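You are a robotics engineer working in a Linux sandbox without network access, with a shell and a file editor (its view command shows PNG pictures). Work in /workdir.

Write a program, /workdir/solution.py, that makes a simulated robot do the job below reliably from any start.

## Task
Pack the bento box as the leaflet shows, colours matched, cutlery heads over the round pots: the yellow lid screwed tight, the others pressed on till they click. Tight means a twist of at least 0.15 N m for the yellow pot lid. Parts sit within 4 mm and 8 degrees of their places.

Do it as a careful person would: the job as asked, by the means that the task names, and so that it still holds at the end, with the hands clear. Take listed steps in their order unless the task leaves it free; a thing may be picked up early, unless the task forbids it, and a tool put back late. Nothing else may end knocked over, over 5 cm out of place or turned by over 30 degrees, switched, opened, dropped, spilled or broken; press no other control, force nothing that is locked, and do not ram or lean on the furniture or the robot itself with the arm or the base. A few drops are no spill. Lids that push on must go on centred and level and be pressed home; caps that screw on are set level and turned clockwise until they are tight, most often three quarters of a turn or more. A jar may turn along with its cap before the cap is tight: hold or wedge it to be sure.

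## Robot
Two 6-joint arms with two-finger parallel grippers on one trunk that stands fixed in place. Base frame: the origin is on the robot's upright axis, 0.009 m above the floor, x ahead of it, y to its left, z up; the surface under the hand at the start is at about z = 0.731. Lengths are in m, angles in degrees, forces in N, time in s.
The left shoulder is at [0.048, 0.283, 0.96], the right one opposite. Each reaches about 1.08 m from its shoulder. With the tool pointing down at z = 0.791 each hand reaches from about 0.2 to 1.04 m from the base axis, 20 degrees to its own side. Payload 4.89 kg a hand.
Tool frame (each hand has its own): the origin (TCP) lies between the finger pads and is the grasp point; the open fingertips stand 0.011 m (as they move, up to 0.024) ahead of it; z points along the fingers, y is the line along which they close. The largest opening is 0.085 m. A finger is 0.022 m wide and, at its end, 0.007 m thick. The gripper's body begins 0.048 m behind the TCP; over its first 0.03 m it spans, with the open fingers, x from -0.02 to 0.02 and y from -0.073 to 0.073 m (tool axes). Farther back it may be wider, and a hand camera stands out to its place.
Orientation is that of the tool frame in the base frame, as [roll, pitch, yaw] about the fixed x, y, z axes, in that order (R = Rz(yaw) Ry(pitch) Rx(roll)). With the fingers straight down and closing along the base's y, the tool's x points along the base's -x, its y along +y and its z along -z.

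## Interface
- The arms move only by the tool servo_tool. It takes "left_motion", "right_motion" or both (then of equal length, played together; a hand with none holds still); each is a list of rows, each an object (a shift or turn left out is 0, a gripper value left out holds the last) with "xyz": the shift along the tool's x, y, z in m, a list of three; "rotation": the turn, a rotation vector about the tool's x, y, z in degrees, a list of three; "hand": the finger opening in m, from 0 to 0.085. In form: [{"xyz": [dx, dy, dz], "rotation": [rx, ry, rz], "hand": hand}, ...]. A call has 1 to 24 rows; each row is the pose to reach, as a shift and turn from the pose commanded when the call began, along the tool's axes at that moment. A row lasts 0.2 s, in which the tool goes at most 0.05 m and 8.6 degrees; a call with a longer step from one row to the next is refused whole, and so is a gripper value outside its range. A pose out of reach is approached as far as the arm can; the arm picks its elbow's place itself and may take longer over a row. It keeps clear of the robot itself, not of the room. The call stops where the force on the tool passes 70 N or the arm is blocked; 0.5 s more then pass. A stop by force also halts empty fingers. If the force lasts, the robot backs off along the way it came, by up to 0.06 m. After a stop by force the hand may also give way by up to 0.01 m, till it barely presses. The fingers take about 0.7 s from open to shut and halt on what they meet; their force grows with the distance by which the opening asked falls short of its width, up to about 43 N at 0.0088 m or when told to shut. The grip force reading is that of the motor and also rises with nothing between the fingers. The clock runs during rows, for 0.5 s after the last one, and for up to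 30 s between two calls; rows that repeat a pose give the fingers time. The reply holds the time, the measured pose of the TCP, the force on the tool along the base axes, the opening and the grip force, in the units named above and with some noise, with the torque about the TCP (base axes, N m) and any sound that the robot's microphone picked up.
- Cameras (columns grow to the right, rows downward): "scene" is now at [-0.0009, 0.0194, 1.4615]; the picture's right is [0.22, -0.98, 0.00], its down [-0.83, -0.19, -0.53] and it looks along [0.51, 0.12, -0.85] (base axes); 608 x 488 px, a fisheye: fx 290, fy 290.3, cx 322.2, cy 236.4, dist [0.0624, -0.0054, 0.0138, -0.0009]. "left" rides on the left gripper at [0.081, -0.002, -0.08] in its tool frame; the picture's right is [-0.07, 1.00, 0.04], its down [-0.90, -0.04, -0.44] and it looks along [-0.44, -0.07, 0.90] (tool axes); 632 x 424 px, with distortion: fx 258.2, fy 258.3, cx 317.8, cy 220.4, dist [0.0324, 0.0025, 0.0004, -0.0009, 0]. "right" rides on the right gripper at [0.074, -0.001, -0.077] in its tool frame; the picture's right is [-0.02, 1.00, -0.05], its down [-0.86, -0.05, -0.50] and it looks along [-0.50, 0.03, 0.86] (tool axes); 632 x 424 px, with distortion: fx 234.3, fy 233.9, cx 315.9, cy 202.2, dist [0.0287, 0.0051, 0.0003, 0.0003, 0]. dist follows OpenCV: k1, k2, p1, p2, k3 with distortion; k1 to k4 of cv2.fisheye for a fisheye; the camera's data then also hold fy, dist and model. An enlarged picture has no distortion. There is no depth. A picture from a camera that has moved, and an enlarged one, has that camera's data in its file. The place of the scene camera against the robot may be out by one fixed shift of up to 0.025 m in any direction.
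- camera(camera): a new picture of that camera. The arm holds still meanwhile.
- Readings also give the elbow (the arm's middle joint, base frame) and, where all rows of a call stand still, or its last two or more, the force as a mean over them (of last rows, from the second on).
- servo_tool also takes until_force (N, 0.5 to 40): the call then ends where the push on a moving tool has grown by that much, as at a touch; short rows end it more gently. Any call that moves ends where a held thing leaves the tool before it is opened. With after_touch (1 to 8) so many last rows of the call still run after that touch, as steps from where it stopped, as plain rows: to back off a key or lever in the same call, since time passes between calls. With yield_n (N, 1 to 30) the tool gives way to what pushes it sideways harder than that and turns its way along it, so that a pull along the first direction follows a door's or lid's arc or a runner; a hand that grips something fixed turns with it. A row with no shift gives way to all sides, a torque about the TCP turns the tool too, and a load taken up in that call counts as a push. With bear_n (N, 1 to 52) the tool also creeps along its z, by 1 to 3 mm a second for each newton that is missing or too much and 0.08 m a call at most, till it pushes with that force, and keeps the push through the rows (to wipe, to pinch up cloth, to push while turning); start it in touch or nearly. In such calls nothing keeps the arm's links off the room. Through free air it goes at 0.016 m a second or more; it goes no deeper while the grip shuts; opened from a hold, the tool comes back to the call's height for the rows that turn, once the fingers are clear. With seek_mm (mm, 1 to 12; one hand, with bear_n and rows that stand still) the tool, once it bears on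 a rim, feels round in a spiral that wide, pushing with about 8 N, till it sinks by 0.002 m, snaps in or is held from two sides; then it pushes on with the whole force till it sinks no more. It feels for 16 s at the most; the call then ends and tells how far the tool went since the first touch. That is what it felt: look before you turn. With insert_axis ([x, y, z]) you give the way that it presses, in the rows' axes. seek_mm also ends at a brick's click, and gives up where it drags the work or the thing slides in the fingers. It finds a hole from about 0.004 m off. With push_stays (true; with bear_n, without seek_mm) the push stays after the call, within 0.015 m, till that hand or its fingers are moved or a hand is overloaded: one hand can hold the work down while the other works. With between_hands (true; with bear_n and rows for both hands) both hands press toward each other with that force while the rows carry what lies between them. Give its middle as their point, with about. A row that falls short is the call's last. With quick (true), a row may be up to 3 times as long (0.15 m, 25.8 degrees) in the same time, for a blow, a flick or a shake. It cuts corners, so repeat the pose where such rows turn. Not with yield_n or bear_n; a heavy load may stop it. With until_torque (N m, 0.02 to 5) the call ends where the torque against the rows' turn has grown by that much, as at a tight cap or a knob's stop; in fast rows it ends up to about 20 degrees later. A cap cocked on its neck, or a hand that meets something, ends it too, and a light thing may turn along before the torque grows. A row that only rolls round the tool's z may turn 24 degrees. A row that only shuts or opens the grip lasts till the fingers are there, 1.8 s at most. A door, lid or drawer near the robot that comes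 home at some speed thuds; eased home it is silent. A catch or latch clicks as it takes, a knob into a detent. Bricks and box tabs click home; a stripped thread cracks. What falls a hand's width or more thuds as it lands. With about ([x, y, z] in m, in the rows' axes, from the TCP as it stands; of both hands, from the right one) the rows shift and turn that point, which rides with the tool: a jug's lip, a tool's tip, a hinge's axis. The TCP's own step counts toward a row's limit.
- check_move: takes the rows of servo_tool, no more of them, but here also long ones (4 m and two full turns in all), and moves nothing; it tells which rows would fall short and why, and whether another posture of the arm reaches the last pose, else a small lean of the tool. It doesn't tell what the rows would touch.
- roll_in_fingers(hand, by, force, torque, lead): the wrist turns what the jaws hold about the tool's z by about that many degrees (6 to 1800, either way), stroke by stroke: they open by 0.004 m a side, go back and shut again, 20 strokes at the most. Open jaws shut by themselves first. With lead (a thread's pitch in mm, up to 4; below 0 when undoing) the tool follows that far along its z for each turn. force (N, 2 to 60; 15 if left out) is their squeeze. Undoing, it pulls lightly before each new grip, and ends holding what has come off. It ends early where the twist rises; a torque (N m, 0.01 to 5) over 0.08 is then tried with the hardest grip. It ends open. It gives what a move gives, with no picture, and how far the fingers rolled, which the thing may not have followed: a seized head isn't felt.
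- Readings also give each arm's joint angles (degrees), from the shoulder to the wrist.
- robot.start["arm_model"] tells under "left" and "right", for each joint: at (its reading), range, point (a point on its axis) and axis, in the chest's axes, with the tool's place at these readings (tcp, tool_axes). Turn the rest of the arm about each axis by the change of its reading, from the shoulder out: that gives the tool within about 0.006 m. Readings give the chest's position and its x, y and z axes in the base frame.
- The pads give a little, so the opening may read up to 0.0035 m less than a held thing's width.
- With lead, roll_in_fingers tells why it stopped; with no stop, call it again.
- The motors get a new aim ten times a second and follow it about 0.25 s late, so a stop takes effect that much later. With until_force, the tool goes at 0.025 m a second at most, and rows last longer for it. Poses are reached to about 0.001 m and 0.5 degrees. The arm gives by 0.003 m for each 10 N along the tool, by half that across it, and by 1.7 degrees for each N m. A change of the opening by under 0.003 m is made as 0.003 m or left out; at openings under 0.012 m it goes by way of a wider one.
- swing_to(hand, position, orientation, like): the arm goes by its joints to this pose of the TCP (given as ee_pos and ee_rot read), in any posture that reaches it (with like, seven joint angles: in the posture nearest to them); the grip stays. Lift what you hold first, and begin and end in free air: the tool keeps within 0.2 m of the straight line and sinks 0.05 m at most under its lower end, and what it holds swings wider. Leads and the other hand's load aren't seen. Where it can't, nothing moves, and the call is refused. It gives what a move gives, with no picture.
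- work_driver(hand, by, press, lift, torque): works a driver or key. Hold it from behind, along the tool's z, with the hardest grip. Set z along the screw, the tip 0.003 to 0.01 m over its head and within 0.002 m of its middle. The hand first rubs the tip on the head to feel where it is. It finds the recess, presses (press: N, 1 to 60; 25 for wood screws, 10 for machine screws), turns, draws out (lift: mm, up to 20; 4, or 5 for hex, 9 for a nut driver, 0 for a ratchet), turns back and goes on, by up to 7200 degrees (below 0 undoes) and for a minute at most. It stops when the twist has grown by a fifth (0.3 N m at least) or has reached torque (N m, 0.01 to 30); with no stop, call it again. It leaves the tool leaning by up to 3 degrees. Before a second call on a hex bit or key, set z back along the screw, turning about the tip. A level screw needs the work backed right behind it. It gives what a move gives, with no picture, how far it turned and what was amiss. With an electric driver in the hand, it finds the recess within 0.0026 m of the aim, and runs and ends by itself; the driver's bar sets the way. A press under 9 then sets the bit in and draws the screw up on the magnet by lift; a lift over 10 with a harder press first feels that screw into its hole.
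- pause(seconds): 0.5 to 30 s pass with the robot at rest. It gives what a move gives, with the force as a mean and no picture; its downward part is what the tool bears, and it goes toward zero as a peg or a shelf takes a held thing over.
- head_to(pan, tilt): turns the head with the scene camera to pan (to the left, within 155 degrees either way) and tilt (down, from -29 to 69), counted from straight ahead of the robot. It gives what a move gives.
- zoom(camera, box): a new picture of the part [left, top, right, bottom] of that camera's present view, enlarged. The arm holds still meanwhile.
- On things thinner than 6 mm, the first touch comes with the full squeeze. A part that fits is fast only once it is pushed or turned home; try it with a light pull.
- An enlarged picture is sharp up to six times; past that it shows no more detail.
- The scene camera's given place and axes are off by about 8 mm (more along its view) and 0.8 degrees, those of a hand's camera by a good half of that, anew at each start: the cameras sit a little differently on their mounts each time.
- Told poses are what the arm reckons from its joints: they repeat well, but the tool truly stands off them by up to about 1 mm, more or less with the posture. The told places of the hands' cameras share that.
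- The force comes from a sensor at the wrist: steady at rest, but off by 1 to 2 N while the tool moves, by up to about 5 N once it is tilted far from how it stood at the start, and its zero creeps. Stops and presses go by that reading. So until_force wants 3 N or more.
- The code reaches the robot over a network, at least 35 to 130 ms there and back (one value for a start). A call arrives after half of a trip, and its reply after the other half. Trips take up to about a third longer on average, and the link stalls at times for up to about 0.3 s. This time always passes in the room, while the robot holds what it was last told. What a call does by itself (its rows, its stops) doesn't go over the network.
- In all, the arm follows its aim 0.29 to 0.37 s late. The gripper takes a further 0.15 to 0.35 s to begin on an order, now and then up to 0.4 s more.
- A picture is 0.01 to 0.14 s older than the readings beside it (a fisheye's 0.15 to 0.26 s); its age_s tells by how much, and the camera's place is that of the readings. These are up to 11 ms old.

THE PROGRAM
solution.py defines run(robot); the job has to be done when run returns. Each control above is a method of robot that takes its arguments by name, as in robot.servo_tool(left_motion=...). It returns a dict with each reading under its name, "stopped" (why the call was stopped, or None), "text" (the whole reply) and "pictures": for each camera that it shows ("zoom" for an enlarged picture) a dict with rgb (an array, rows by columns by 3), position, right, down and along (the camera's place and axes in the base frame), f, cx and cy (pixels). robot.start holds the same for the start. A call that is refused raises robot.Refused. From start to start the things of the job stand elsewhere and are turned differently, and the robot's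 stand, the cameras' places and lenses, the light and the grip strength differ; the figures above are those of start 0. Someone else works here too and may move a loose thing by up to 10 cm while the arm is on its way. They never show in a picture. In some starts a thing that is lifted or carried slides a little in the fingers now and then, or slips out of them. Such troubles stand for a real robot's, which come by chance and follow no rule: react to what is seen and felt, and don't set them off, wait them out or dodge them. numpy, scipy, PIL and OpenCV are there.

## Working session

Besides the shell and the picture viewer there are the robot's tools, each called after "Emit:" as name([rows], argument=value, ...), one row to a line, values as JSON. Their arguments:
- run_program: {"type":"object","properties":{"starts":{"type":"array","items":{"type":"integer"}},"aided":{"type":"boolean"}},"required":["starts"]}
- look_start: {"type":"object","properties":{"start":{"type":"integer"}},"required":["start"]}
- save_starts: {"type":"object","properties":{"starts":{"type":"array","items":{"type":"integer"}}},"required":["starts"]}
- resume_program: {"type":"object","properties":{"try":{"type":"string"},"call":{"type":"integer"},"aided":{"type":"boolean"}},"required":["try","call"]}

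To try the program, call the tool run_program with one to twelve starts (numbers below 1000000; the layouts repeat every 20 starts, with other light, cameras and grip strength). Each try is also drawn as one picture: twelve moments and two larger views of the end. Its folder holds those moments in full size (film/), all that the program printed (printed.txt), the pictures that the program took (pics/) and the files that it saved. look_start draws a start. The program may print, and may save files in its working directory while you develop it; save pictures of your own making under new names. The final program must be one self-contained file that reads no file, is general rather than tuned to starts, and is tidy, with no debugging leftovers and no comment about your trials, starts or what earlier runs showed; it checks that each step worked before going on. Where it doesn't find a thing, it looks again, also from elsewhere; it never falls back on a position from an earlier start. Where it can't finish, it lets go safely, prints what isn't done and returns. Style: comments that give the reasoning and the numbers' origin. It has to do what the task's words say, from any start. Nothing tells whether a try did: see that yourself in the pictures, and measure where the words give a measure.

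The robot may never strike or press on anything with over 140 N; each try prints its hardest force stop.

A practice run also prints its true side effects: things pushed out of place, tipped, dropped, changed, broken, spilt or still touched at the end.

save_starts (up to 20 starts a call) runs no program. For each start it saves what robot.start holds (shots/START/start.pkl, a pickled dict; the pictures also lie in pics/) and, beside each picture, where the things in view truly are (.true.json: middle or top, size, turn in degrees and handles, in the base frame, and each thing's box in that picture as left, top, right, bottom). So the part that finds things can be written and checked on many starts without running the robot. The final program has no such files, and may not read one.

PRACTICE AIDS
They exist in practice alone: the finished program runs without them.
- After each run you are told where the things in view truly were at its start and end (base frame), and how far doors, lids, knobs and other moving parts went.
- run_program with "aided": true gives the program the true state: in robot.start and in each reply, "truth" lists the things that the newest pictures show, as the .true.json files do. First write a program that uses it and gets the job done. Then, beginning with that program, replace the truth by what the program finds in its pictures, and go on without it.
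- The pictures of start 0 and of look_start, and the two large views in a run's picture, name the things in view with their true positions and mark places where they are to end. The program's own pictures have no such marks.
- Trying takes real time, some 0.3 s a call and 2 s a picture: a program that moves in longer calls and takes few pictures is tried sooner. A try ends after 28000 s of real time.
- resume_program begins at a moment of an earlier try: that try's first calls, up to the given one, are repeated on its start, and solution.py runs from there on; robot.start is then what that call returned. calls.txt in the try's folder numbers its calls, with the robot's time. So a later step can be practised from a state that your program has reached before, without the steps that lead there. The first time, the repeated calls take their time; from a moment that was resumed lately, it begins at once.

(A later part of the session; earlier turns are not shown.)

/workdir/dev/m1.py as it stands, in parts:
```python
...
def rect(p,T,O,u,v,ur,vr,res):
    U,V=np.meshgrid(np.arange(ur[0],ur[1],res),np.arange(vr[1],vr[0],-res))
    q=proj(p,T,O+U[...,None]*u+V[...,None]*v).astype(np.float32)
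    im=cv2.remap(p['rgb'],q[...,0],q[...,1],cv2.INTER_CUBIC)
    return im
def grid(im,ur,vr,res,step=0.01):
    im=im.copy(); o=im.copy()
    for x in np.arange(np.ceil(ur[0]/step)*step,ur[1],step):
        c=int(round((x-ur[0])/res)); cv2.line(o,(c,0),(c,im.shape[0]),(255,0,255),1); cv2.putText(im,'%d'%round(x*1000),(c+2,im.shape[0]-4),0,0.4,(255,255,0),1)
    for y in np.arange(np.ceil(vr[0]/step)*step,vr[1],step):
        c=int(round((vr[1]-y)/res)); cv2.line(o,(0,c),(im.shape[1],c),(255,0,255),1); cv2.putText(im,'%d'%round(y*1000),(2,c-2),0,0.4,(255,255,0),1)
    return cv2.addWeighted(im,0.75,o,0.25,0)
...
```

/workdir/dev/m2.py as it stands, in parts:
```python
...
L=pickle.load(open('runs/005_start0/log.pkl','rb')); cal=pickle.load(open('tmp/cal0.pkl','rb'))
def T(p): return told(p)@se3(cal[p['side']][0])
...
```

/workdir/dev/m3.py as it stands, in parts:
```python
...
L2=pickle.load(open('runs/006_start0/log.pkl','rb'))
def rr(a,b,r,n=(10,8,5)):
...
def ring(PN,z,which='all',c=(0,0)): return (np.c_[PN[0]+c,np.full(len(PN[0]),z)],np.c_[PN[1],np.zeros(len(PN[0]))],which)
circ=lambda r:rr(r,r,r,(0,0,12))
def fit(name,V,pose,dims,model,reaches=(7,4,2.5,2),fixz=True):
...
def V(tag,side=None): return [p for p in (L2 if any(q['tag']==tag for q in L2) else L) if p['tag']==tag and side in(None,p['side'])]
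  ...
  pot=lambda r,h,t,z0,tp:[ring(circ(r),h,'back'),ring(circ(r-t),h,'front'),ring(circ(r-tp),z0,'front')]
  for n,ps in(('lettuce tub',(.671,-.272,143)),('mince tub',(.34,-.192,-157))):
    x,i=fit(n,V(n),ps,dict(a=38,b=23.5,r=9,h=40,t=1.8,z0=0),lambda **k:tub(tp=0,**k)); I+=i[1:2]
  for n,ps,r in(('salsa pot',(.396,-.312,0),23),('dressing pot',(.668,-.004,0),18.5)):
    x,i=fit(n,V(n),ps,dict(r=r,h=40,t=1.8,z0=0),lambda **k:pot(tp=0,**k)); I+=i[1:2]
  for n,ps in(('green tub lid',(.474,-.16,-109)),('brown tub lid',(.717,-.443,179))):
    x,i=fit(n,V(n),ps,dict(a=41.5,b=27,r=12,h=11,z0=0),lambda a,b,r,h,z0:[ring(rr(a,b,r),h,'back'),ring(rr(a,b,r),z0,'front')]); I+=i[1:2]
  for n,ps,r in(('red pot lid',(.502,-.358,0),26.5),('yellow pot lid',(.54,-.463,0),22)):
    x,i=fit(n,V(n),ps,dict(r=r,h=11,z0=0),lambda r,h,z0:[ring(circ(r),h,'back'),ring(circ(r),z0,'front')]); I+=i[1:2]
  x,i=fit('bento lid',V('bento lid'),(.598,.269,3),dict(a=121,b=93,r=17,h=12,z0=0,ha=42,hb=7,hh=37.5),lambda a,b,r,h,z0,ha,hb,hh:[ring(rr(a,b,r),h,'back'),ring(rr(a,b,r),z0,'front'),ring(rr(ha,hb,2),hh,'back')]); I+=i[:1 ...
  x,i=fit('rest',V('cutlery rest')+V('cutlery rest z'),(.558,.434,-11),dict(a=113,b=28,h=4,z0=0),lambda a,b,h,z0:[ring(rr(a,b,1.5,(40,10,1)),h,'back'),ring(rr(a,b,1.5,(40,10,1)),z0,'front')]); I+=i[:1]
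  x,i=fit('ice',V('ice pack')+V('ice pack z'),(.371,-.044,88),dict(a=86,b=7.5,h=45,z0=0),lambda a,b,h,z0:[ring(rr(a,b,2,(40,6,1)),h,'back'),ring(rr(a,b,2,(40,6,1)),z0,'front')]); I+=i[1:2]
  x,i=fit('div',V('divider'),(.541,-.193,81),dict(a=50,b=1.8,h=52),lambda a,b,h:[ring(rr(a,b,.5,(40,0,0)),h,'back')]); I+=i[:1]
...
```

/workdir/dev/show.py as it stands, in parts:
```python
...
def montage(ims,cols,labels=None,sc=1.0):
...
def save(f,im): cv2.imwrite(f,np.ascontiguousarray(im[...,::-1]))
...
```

View /workdir/tmp/a.png

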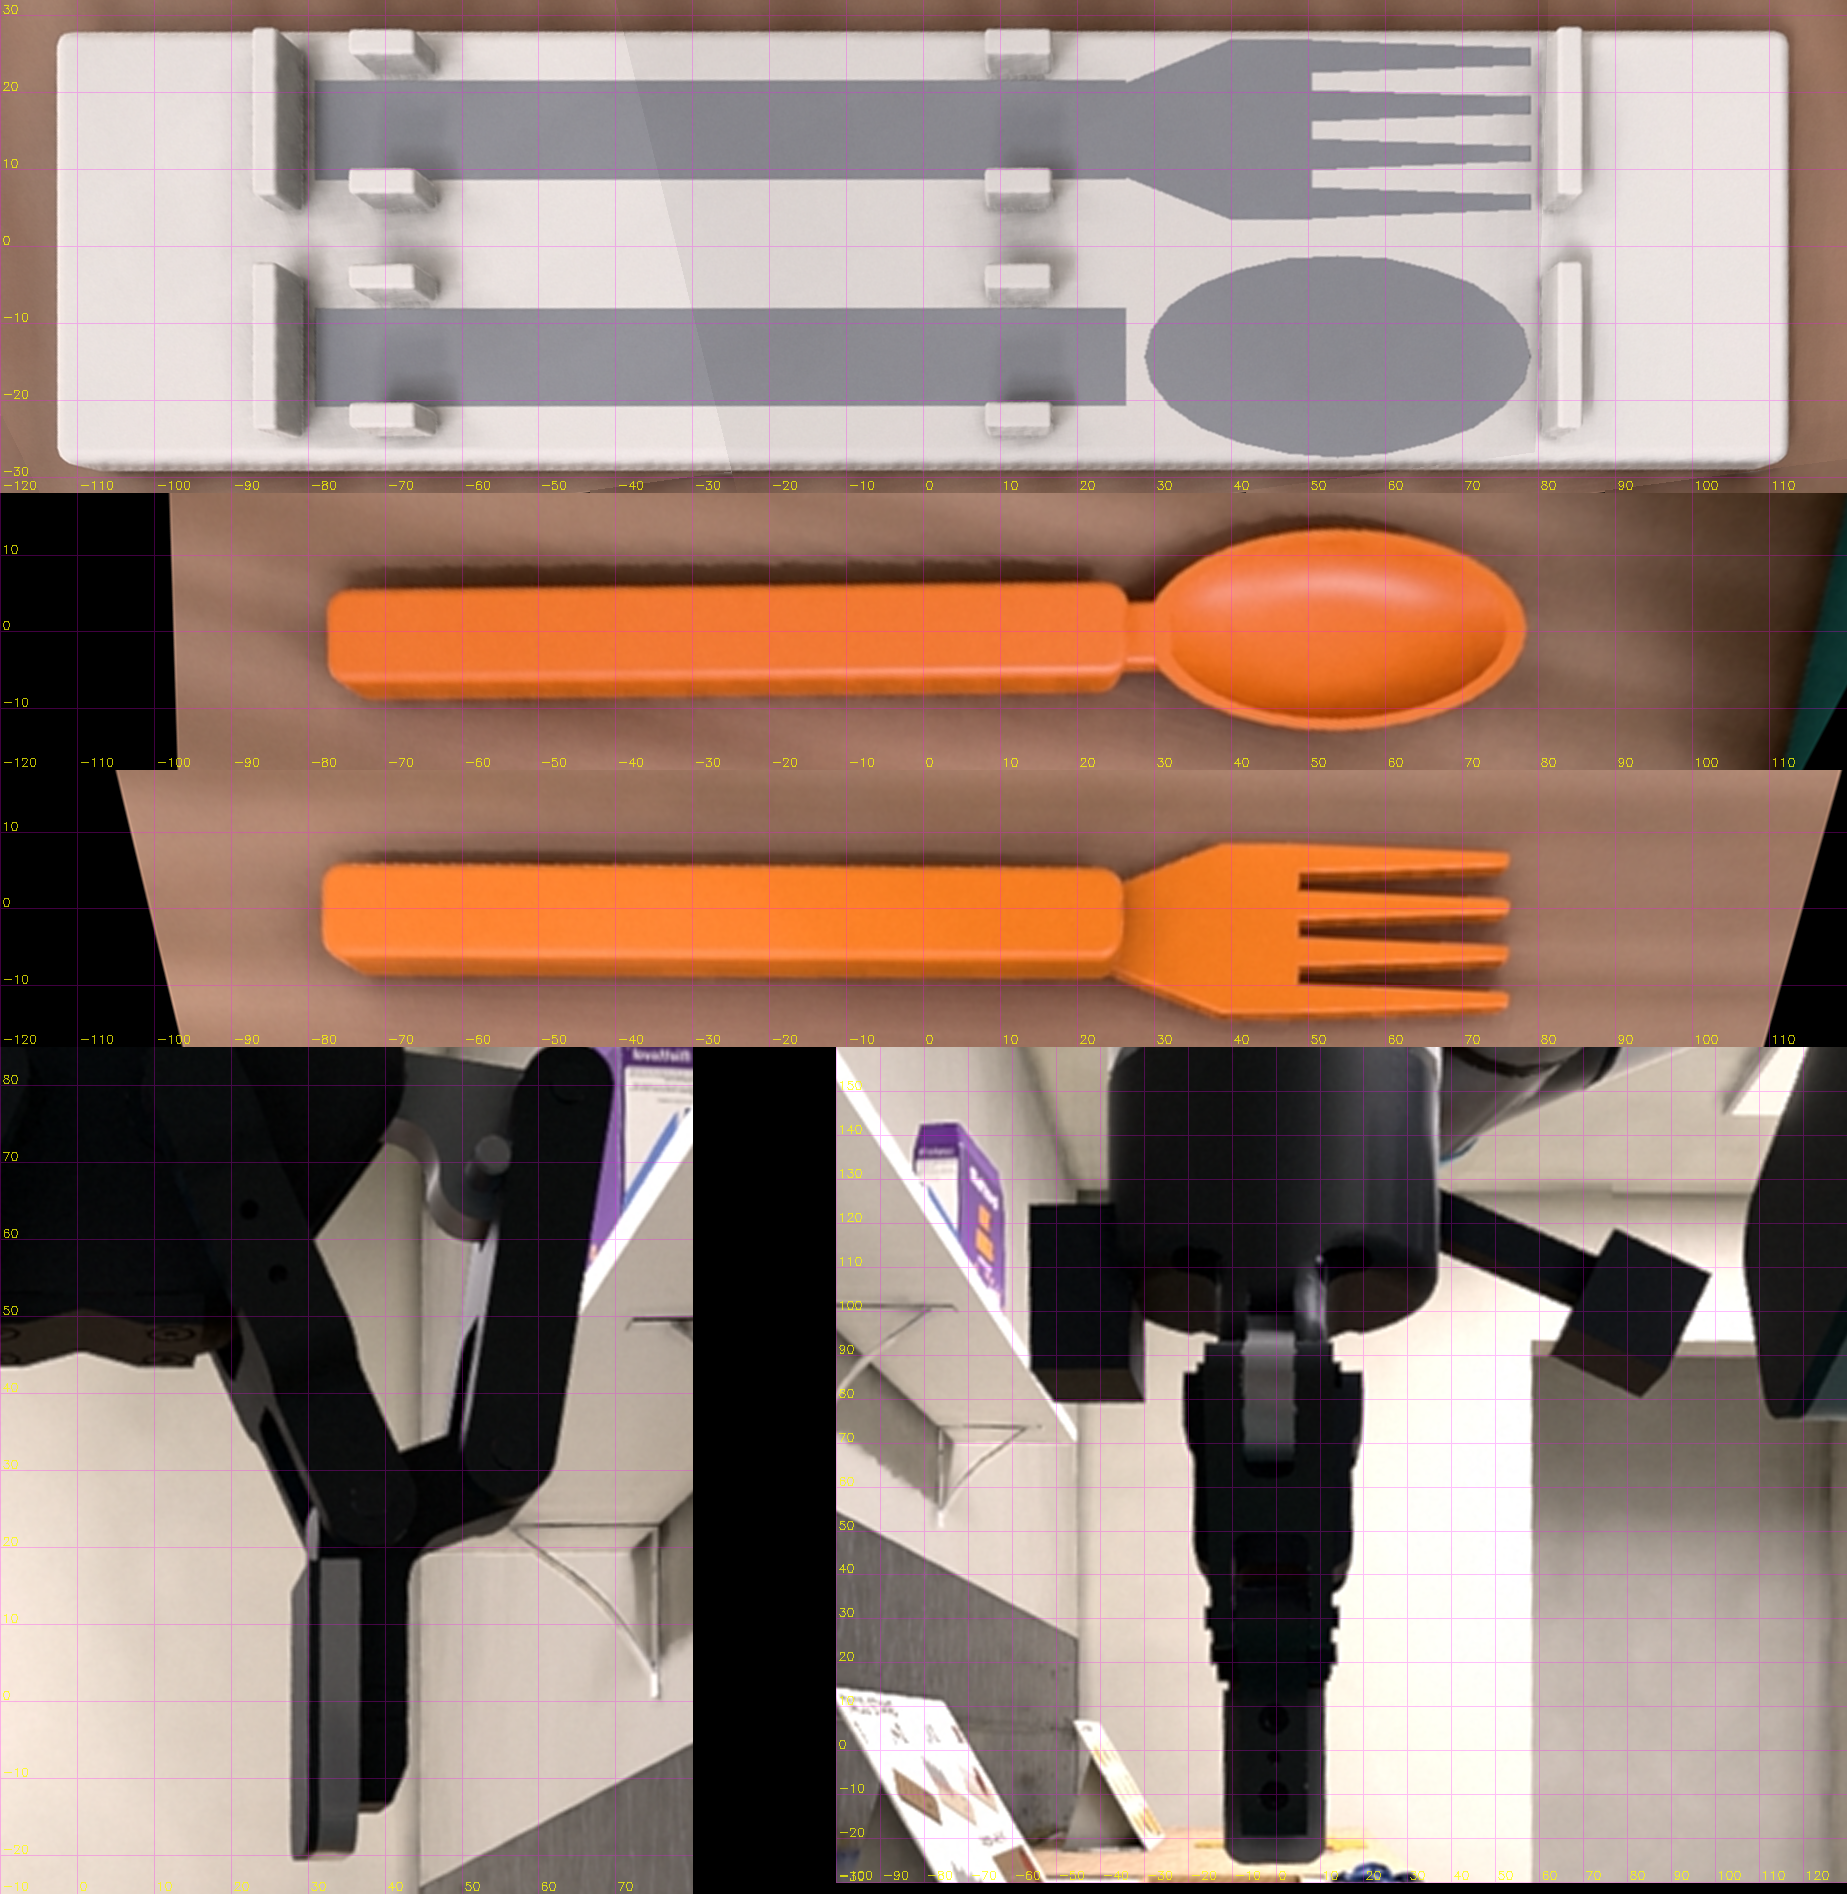

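```bash
cd /workdir; mkdir -p src; cat > dev/m5.py <<'E'
import sys; sys.path.insert(0,'dev')
import m3
from m3 import *
from scipy.ndimage import gaussian_filter1d as g1
def ratio(a,b): return (a-b)/(a+b+0.06)
def feat(c,name):
    r,g,b=c[...,0],c[...,1],c[...,2]
    if name=='teal': return (g-r-abs(g-b))/(g+r+.06)
    if name=='blue': return 2*ratio(b,g)
    if name=='green': return ratio(g,np.maximum(r,b))
    if name=='red': return ratio(r,g)
    if name=='yellow': return ratio(np.minimum(r,g),b)
    if name=='warm': return ratio(r,b)+ratio(r,g)
    if name=='white': return c.min(-1)/(c.max(-1)+.06)+0.3*np.log(c.min(-1)+.06)
    if name=='light': return np.log(c.mean(-1)+.06)
cur=['teal']
def edges2(p,uv,n,reach,_):
    img=p['rgb'].astype(np.float32)/255
    t=np.arange(-reach-3,reach+3.01,0.5); tan=n[:,::-1]*[1,-1]; pr=0
    for k in(-1.2,0,1.2):
        q=(uv[:,None]+k*tan[:,None]+t[None,:,None]*n[:,None]).astype(np.float32)
        pr=pr+cv2.remap(img,q[...,0],q[...,1],cv2.INTER_LINEAR,borderMode=cv2.BORDER_REPLICATE)/3
    pr=g1(pr,1,axis=1); f=feat(pr,cur[0]); drop=(f[:,:-6]-f[:,6:])[:,3:-3]; i=drop.argmax(1); r=np.arange(len(uv)); st=drop[r,i]; i=i+6
    w=pr[r[:,None],i[:,None]+np.arange(-5,6)]; d=np.diff(w,axis=1); gr=np.maximum((d*d.sum(1,keepdims=True)).sum(2),0)**2
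    off=t[i]+(gr*np.arange(-4.5,5)*.5).sum(1)/(gr.sum(1)+1e-20)
    h,wd=img.shape[:2]; ok=(uv[:,0]>reach)&(uv[:,0]<wd-reach)&(uv[:,1]>reach)&(uv[:,1]<h-reach)&(st>0.07)
    return off,ok
m3.edges=edges2
S=1.0458
def F(name,f,V,pose,dims,model,reaches=(7,4,2.5,2)):
    cur[0]=f
    x,i=fit(name,V,pose,dims,lambda **k:[(P*S,N,w) for P,N,w in model(**k)],reaches); return i
I=[]
for side in('left','right'):
    i=F('box','teal',V('box',side),(.5033,.0248,-90.6),dict(a=113,b=86,r=14,h=72),lambda a,b,r,h:[ring(rr(a,b,r),h,'back')],(3,2,2))
    i=F('box','teal',V('box',side),(.5033,.0248,-90.6),dict(a=113,b=86,r=14),lambda a,b,r:[ring(rr(a,b,r),72.5,'back')],(3,2,2))
i=F('box bottom','teal',[p for p in L2[:30]]+V('box','right'),(.5033,.0248,-90.6),dict(a=113,b=86,r=14,tp=0),lambda a,b,r,tp:[ring(rr(a,b,r,(40,30,5)),72.5,'back'),ring(rr(a-tp,b-tp,r-tp,(40,30,5)),.5,'front')],(9,5,3,2))
I+=i[2:3]
tub=lambda a,b,r,h,t,tp:[ring(rr(a,b,r),h,'back'),ring((rr(a-t,b-t,r-t)[0],-rr(a,b,r)[1]),h,'back'),ring(rr(a-tp,b-tp,r-tp),.5,'front')]
pot=lambda r,h,t,tp:[ring(circ(r),h,'back'),ring((circ(r-t)[0],-circ(r)[1]),h,'back'),ring(circ(r-tp),.5,'front')]
for n,ps in(('lettuce tub',(.671,-.272,143)),('mince tub',(.34,-.192,-157))):
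    i=F(n,'white',V(n),ps,dict(a=37,b=23,r=11,h=38,t=1.8,tp=1),tub); I+=i[1:2]
for n,ps,r in(('salsa pot',(.396,-.312,0),22.5),('dressing pot',(.668,-.004,0),18.5)):
    i=F(n,'white',V(n),ps,dict(r=r,h=38,t=1.8,tp=1),pot)
for n,f,ps in(('green tub lid','green',(.474,-.16,-109)),('brown tub lid','warm',(.717,-.443,179))):
    i=F(n,f,V(n),ps,dict(a=41.5,b=27,r=15,h=11,z0=0),lambda a,b,r,h,z0:[ring(rr(a,b,r),h,'back'),ring(rr(a,b,r),z0,'front')]); I+=i[1:2]
for n,ps,r in(('red pot lid',(.502,-.358,0),26.5),('yellow pot lid',(.54,-.463,0),22.5)):
    i=F(n,n.split()[0],V(n),ps,dict(r=r,h=11,z0=0),lambda r,h,z0:[ring(circ(r),h,'back'),ring(circ(r),z0,'front')])
i=F('bento lid','teal',V('bento lid'),(.598,.269,3),dict(a=117,b=90,r=18,h=10,z0=0),lambda a,b,r,h,z0:[ring(rr(a,b,r),h,'back'),ring(rr(a,b,r),z0,'front')])
i=F('handle','white',V('bento lid')+V('bento lid z'),(.598,.269,3),dict(a=47,b=7.5,h=35,z0=27),lambda a,b,h,z0:[ring(rr(a,b,2,(30,6,1)),h,'back'),ring(rr(a-12,b,2,(30,0,0)),z0,'front')]); I+=i[4:5]
i=F('rest','white',V('cutlery rest')+V('cutlery rest z'),(.558,.434,-11),dict(a=108,b=27,h=7,z0=0),lambda a,b,h,z0:[ring(rr(a,b,1.5,(40,10,1)),h,'back'),ring(rr(a,b,1.5,(40,10,1)),z0,'front')])
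i=F('print','light',V('cutlery rest')+V('cutlery rest z'),(.558,.434,-11),dict(a=50,b=6,h=7,c=14),lambda a,b,h,c:[ring((rr(a,b,.1,(40,4,0))[0],-rr(a,b,.1,(40,4,0))[1]),h,'all',(-25,k*c)) for k in(-1,1)])
i=F('ice','blue',V('ice pack')+V('ice pack z'),(.371,-.044,88),dict(a=82,b=7,h=43,z0=1),lambda a,b,h,z0:[ring(rr(a,b,2,(40,6,1)),h,'back'),ring(rr(a,b,2,(40,6,1)),z0,'front')])
save('tmp/a.png',montage(I,3))
E
python3 dev/m5.py; cat > dev/m6.py <<'E'
import sys; sys.path.insert(0,'dev')
from m3 import *
S=1.0458
def RR(p,O,u,v,ur,vr,res,step=0.005): return grid(rect(p,T(p),O,u*S,v*S,ur,vr,res),ur,vr,res,step)
O[2]=0.7317; res=0.00008
I=[RR(L[9],O+ez*.072*S,ex,ey,(-.025,.025),(.065,.095),res),RR(L[9],O+ez*.047*S,ex,ey,(-.025,.025),(.065,.095),res),RR(L[9],O+ez*.004*S,ex,ey,(-.025,.025),(.065,.095),res),
RR(L[13],O+ez*.072*S,-ey,ex,(-.025,.025),(.09,.12),res),RR(L[13],O+ez*.047*S,-ey,ex,(-.025,.025),(.09,.12),res),RR(L[13],O+ez*.004*S,-ey,ex,(-.025,.025),(.09,.12),res)]
a=np.radians(88.2); u=np.array([np.cos(a),np.sin(a),0]); v=np.cross(ez,u)
I+=[RR(L2[3],np.array([.3703,-.0436,.7317+.042*S]),u,v,(-.025,.025),(-.015,.015),res)]
I+=[RR(L[13],O+ex*.1015*S,-ey,ez,(-.04,.04),(.02,.068),res*1.6)]
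a=np.radians(80.9); u=np.array([np.cos(a),np.sin(a),0]); v=np.cross(ez,u)
I+=[RR(L2[7],np.array([.5413,-.193,.7317])+v*.002,u,ez,(-.055,.055),(-.005,.061),res*2.2,.01)]
save('tmp/b.png',montage(I,3))
E
python3 dev/m6.py
```

```text
box [503.1  24.5 -90.5] {'a': 113.71, 'b': 86.6, 'r': 14.62, 'h': 70.45} med 0.23
box [502.7  24.6 -90.5] {'a': 112.35, 'b': 85.81, 'r': 13.42} med 0.45
box [503.3  24.8 -90.8] {'a': 113.73, 'b': 86.77, 'r': 14.4, 'h': 71.04} med 0.31
box [503.2  24.8 -90.7] {'a': 113.06, 'b': 86.0, 'r': 14.51} med 0.51
box bottom [504.9  25.1 -90.7] {'a': 109.89, 'b': 84.5, 'r': 10.97, 'tp': -2.86} med 0.42
lettuce tub [ 670.5 -271.5  143.3] {'a': 38.52, 'b': 24.49, 'r': 13.26, 'h': 36.82, 't': 3.02, 'tp': 2.35} med 0.26
mince tub [ 339.5 -191.7 -157.4] {'a': 37.97, 'b': 23.9, 'r': 11.76, 'h': 38.06, 't': 2.45, 'tp': 2.05} med 0.36
salsa pot [ 396. -312.    0.] {'r': 22.5, 'h': 38.0, 't': 1.8, 'tp': 1.0} med 0.0
dressing pot [ 6.678e+02 -3.400e+00 -1.000e-01] {'r': 18.63, 'h': 38.37, 't': 1.93, 'tp': 1.24} med 0.52
green tub lid [ 473.6 -159.4 -108.7] {'a': 41.36, 'b': 27.46, 'r': 15.66, 'h': 11.21, 'z0': 0.95} med 0.25
brown tub lid [ 717.1 -442.9  179.4] {'a': 41.38, 'b': 27.38, 'r': 15.66, 'h': 11.25, 'z0': 0.56} med 0.45
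red pot lid [ 5.022e+02 -3.572e+02  1.000e-01] {'r': 26.76, 'h': 10.44, 'z0': 3.78} med 0.72
yellow pot lid [ 5.398e+02 -4.622e+02 -3.000e-01] {'r': 22.33, 'h': 11.96, 'z0': 2.11} med 0.78
bento lid [598.  269.2   3. ] {'a': 117.46, 'b': 90.39, 'r': 18.23, 'h': 10.25, 'z0': 0.0} med 0.21
handle [598.1 269.1   3. ] {'a': 49.66, 'b': 8.08, 'h': 32.73, 'z0': 26.33} med 0.21
rest [557.5 433.9 -11. ] {'a': 107.5, 'b': 26.8, 'h': 7.26, 'z0': 1.42} med 0.23
print [557.7 433.8 -11. ] {'a': 50.02, 'b': 6.07, 'h': 8.69, 'c': 14.0} med 0.28
ice [370.3 -43.6  88.2] {'a': 81.63, 'b': 7.22, 'h': 43.1, 'z0': 5.28} med 0.26
```

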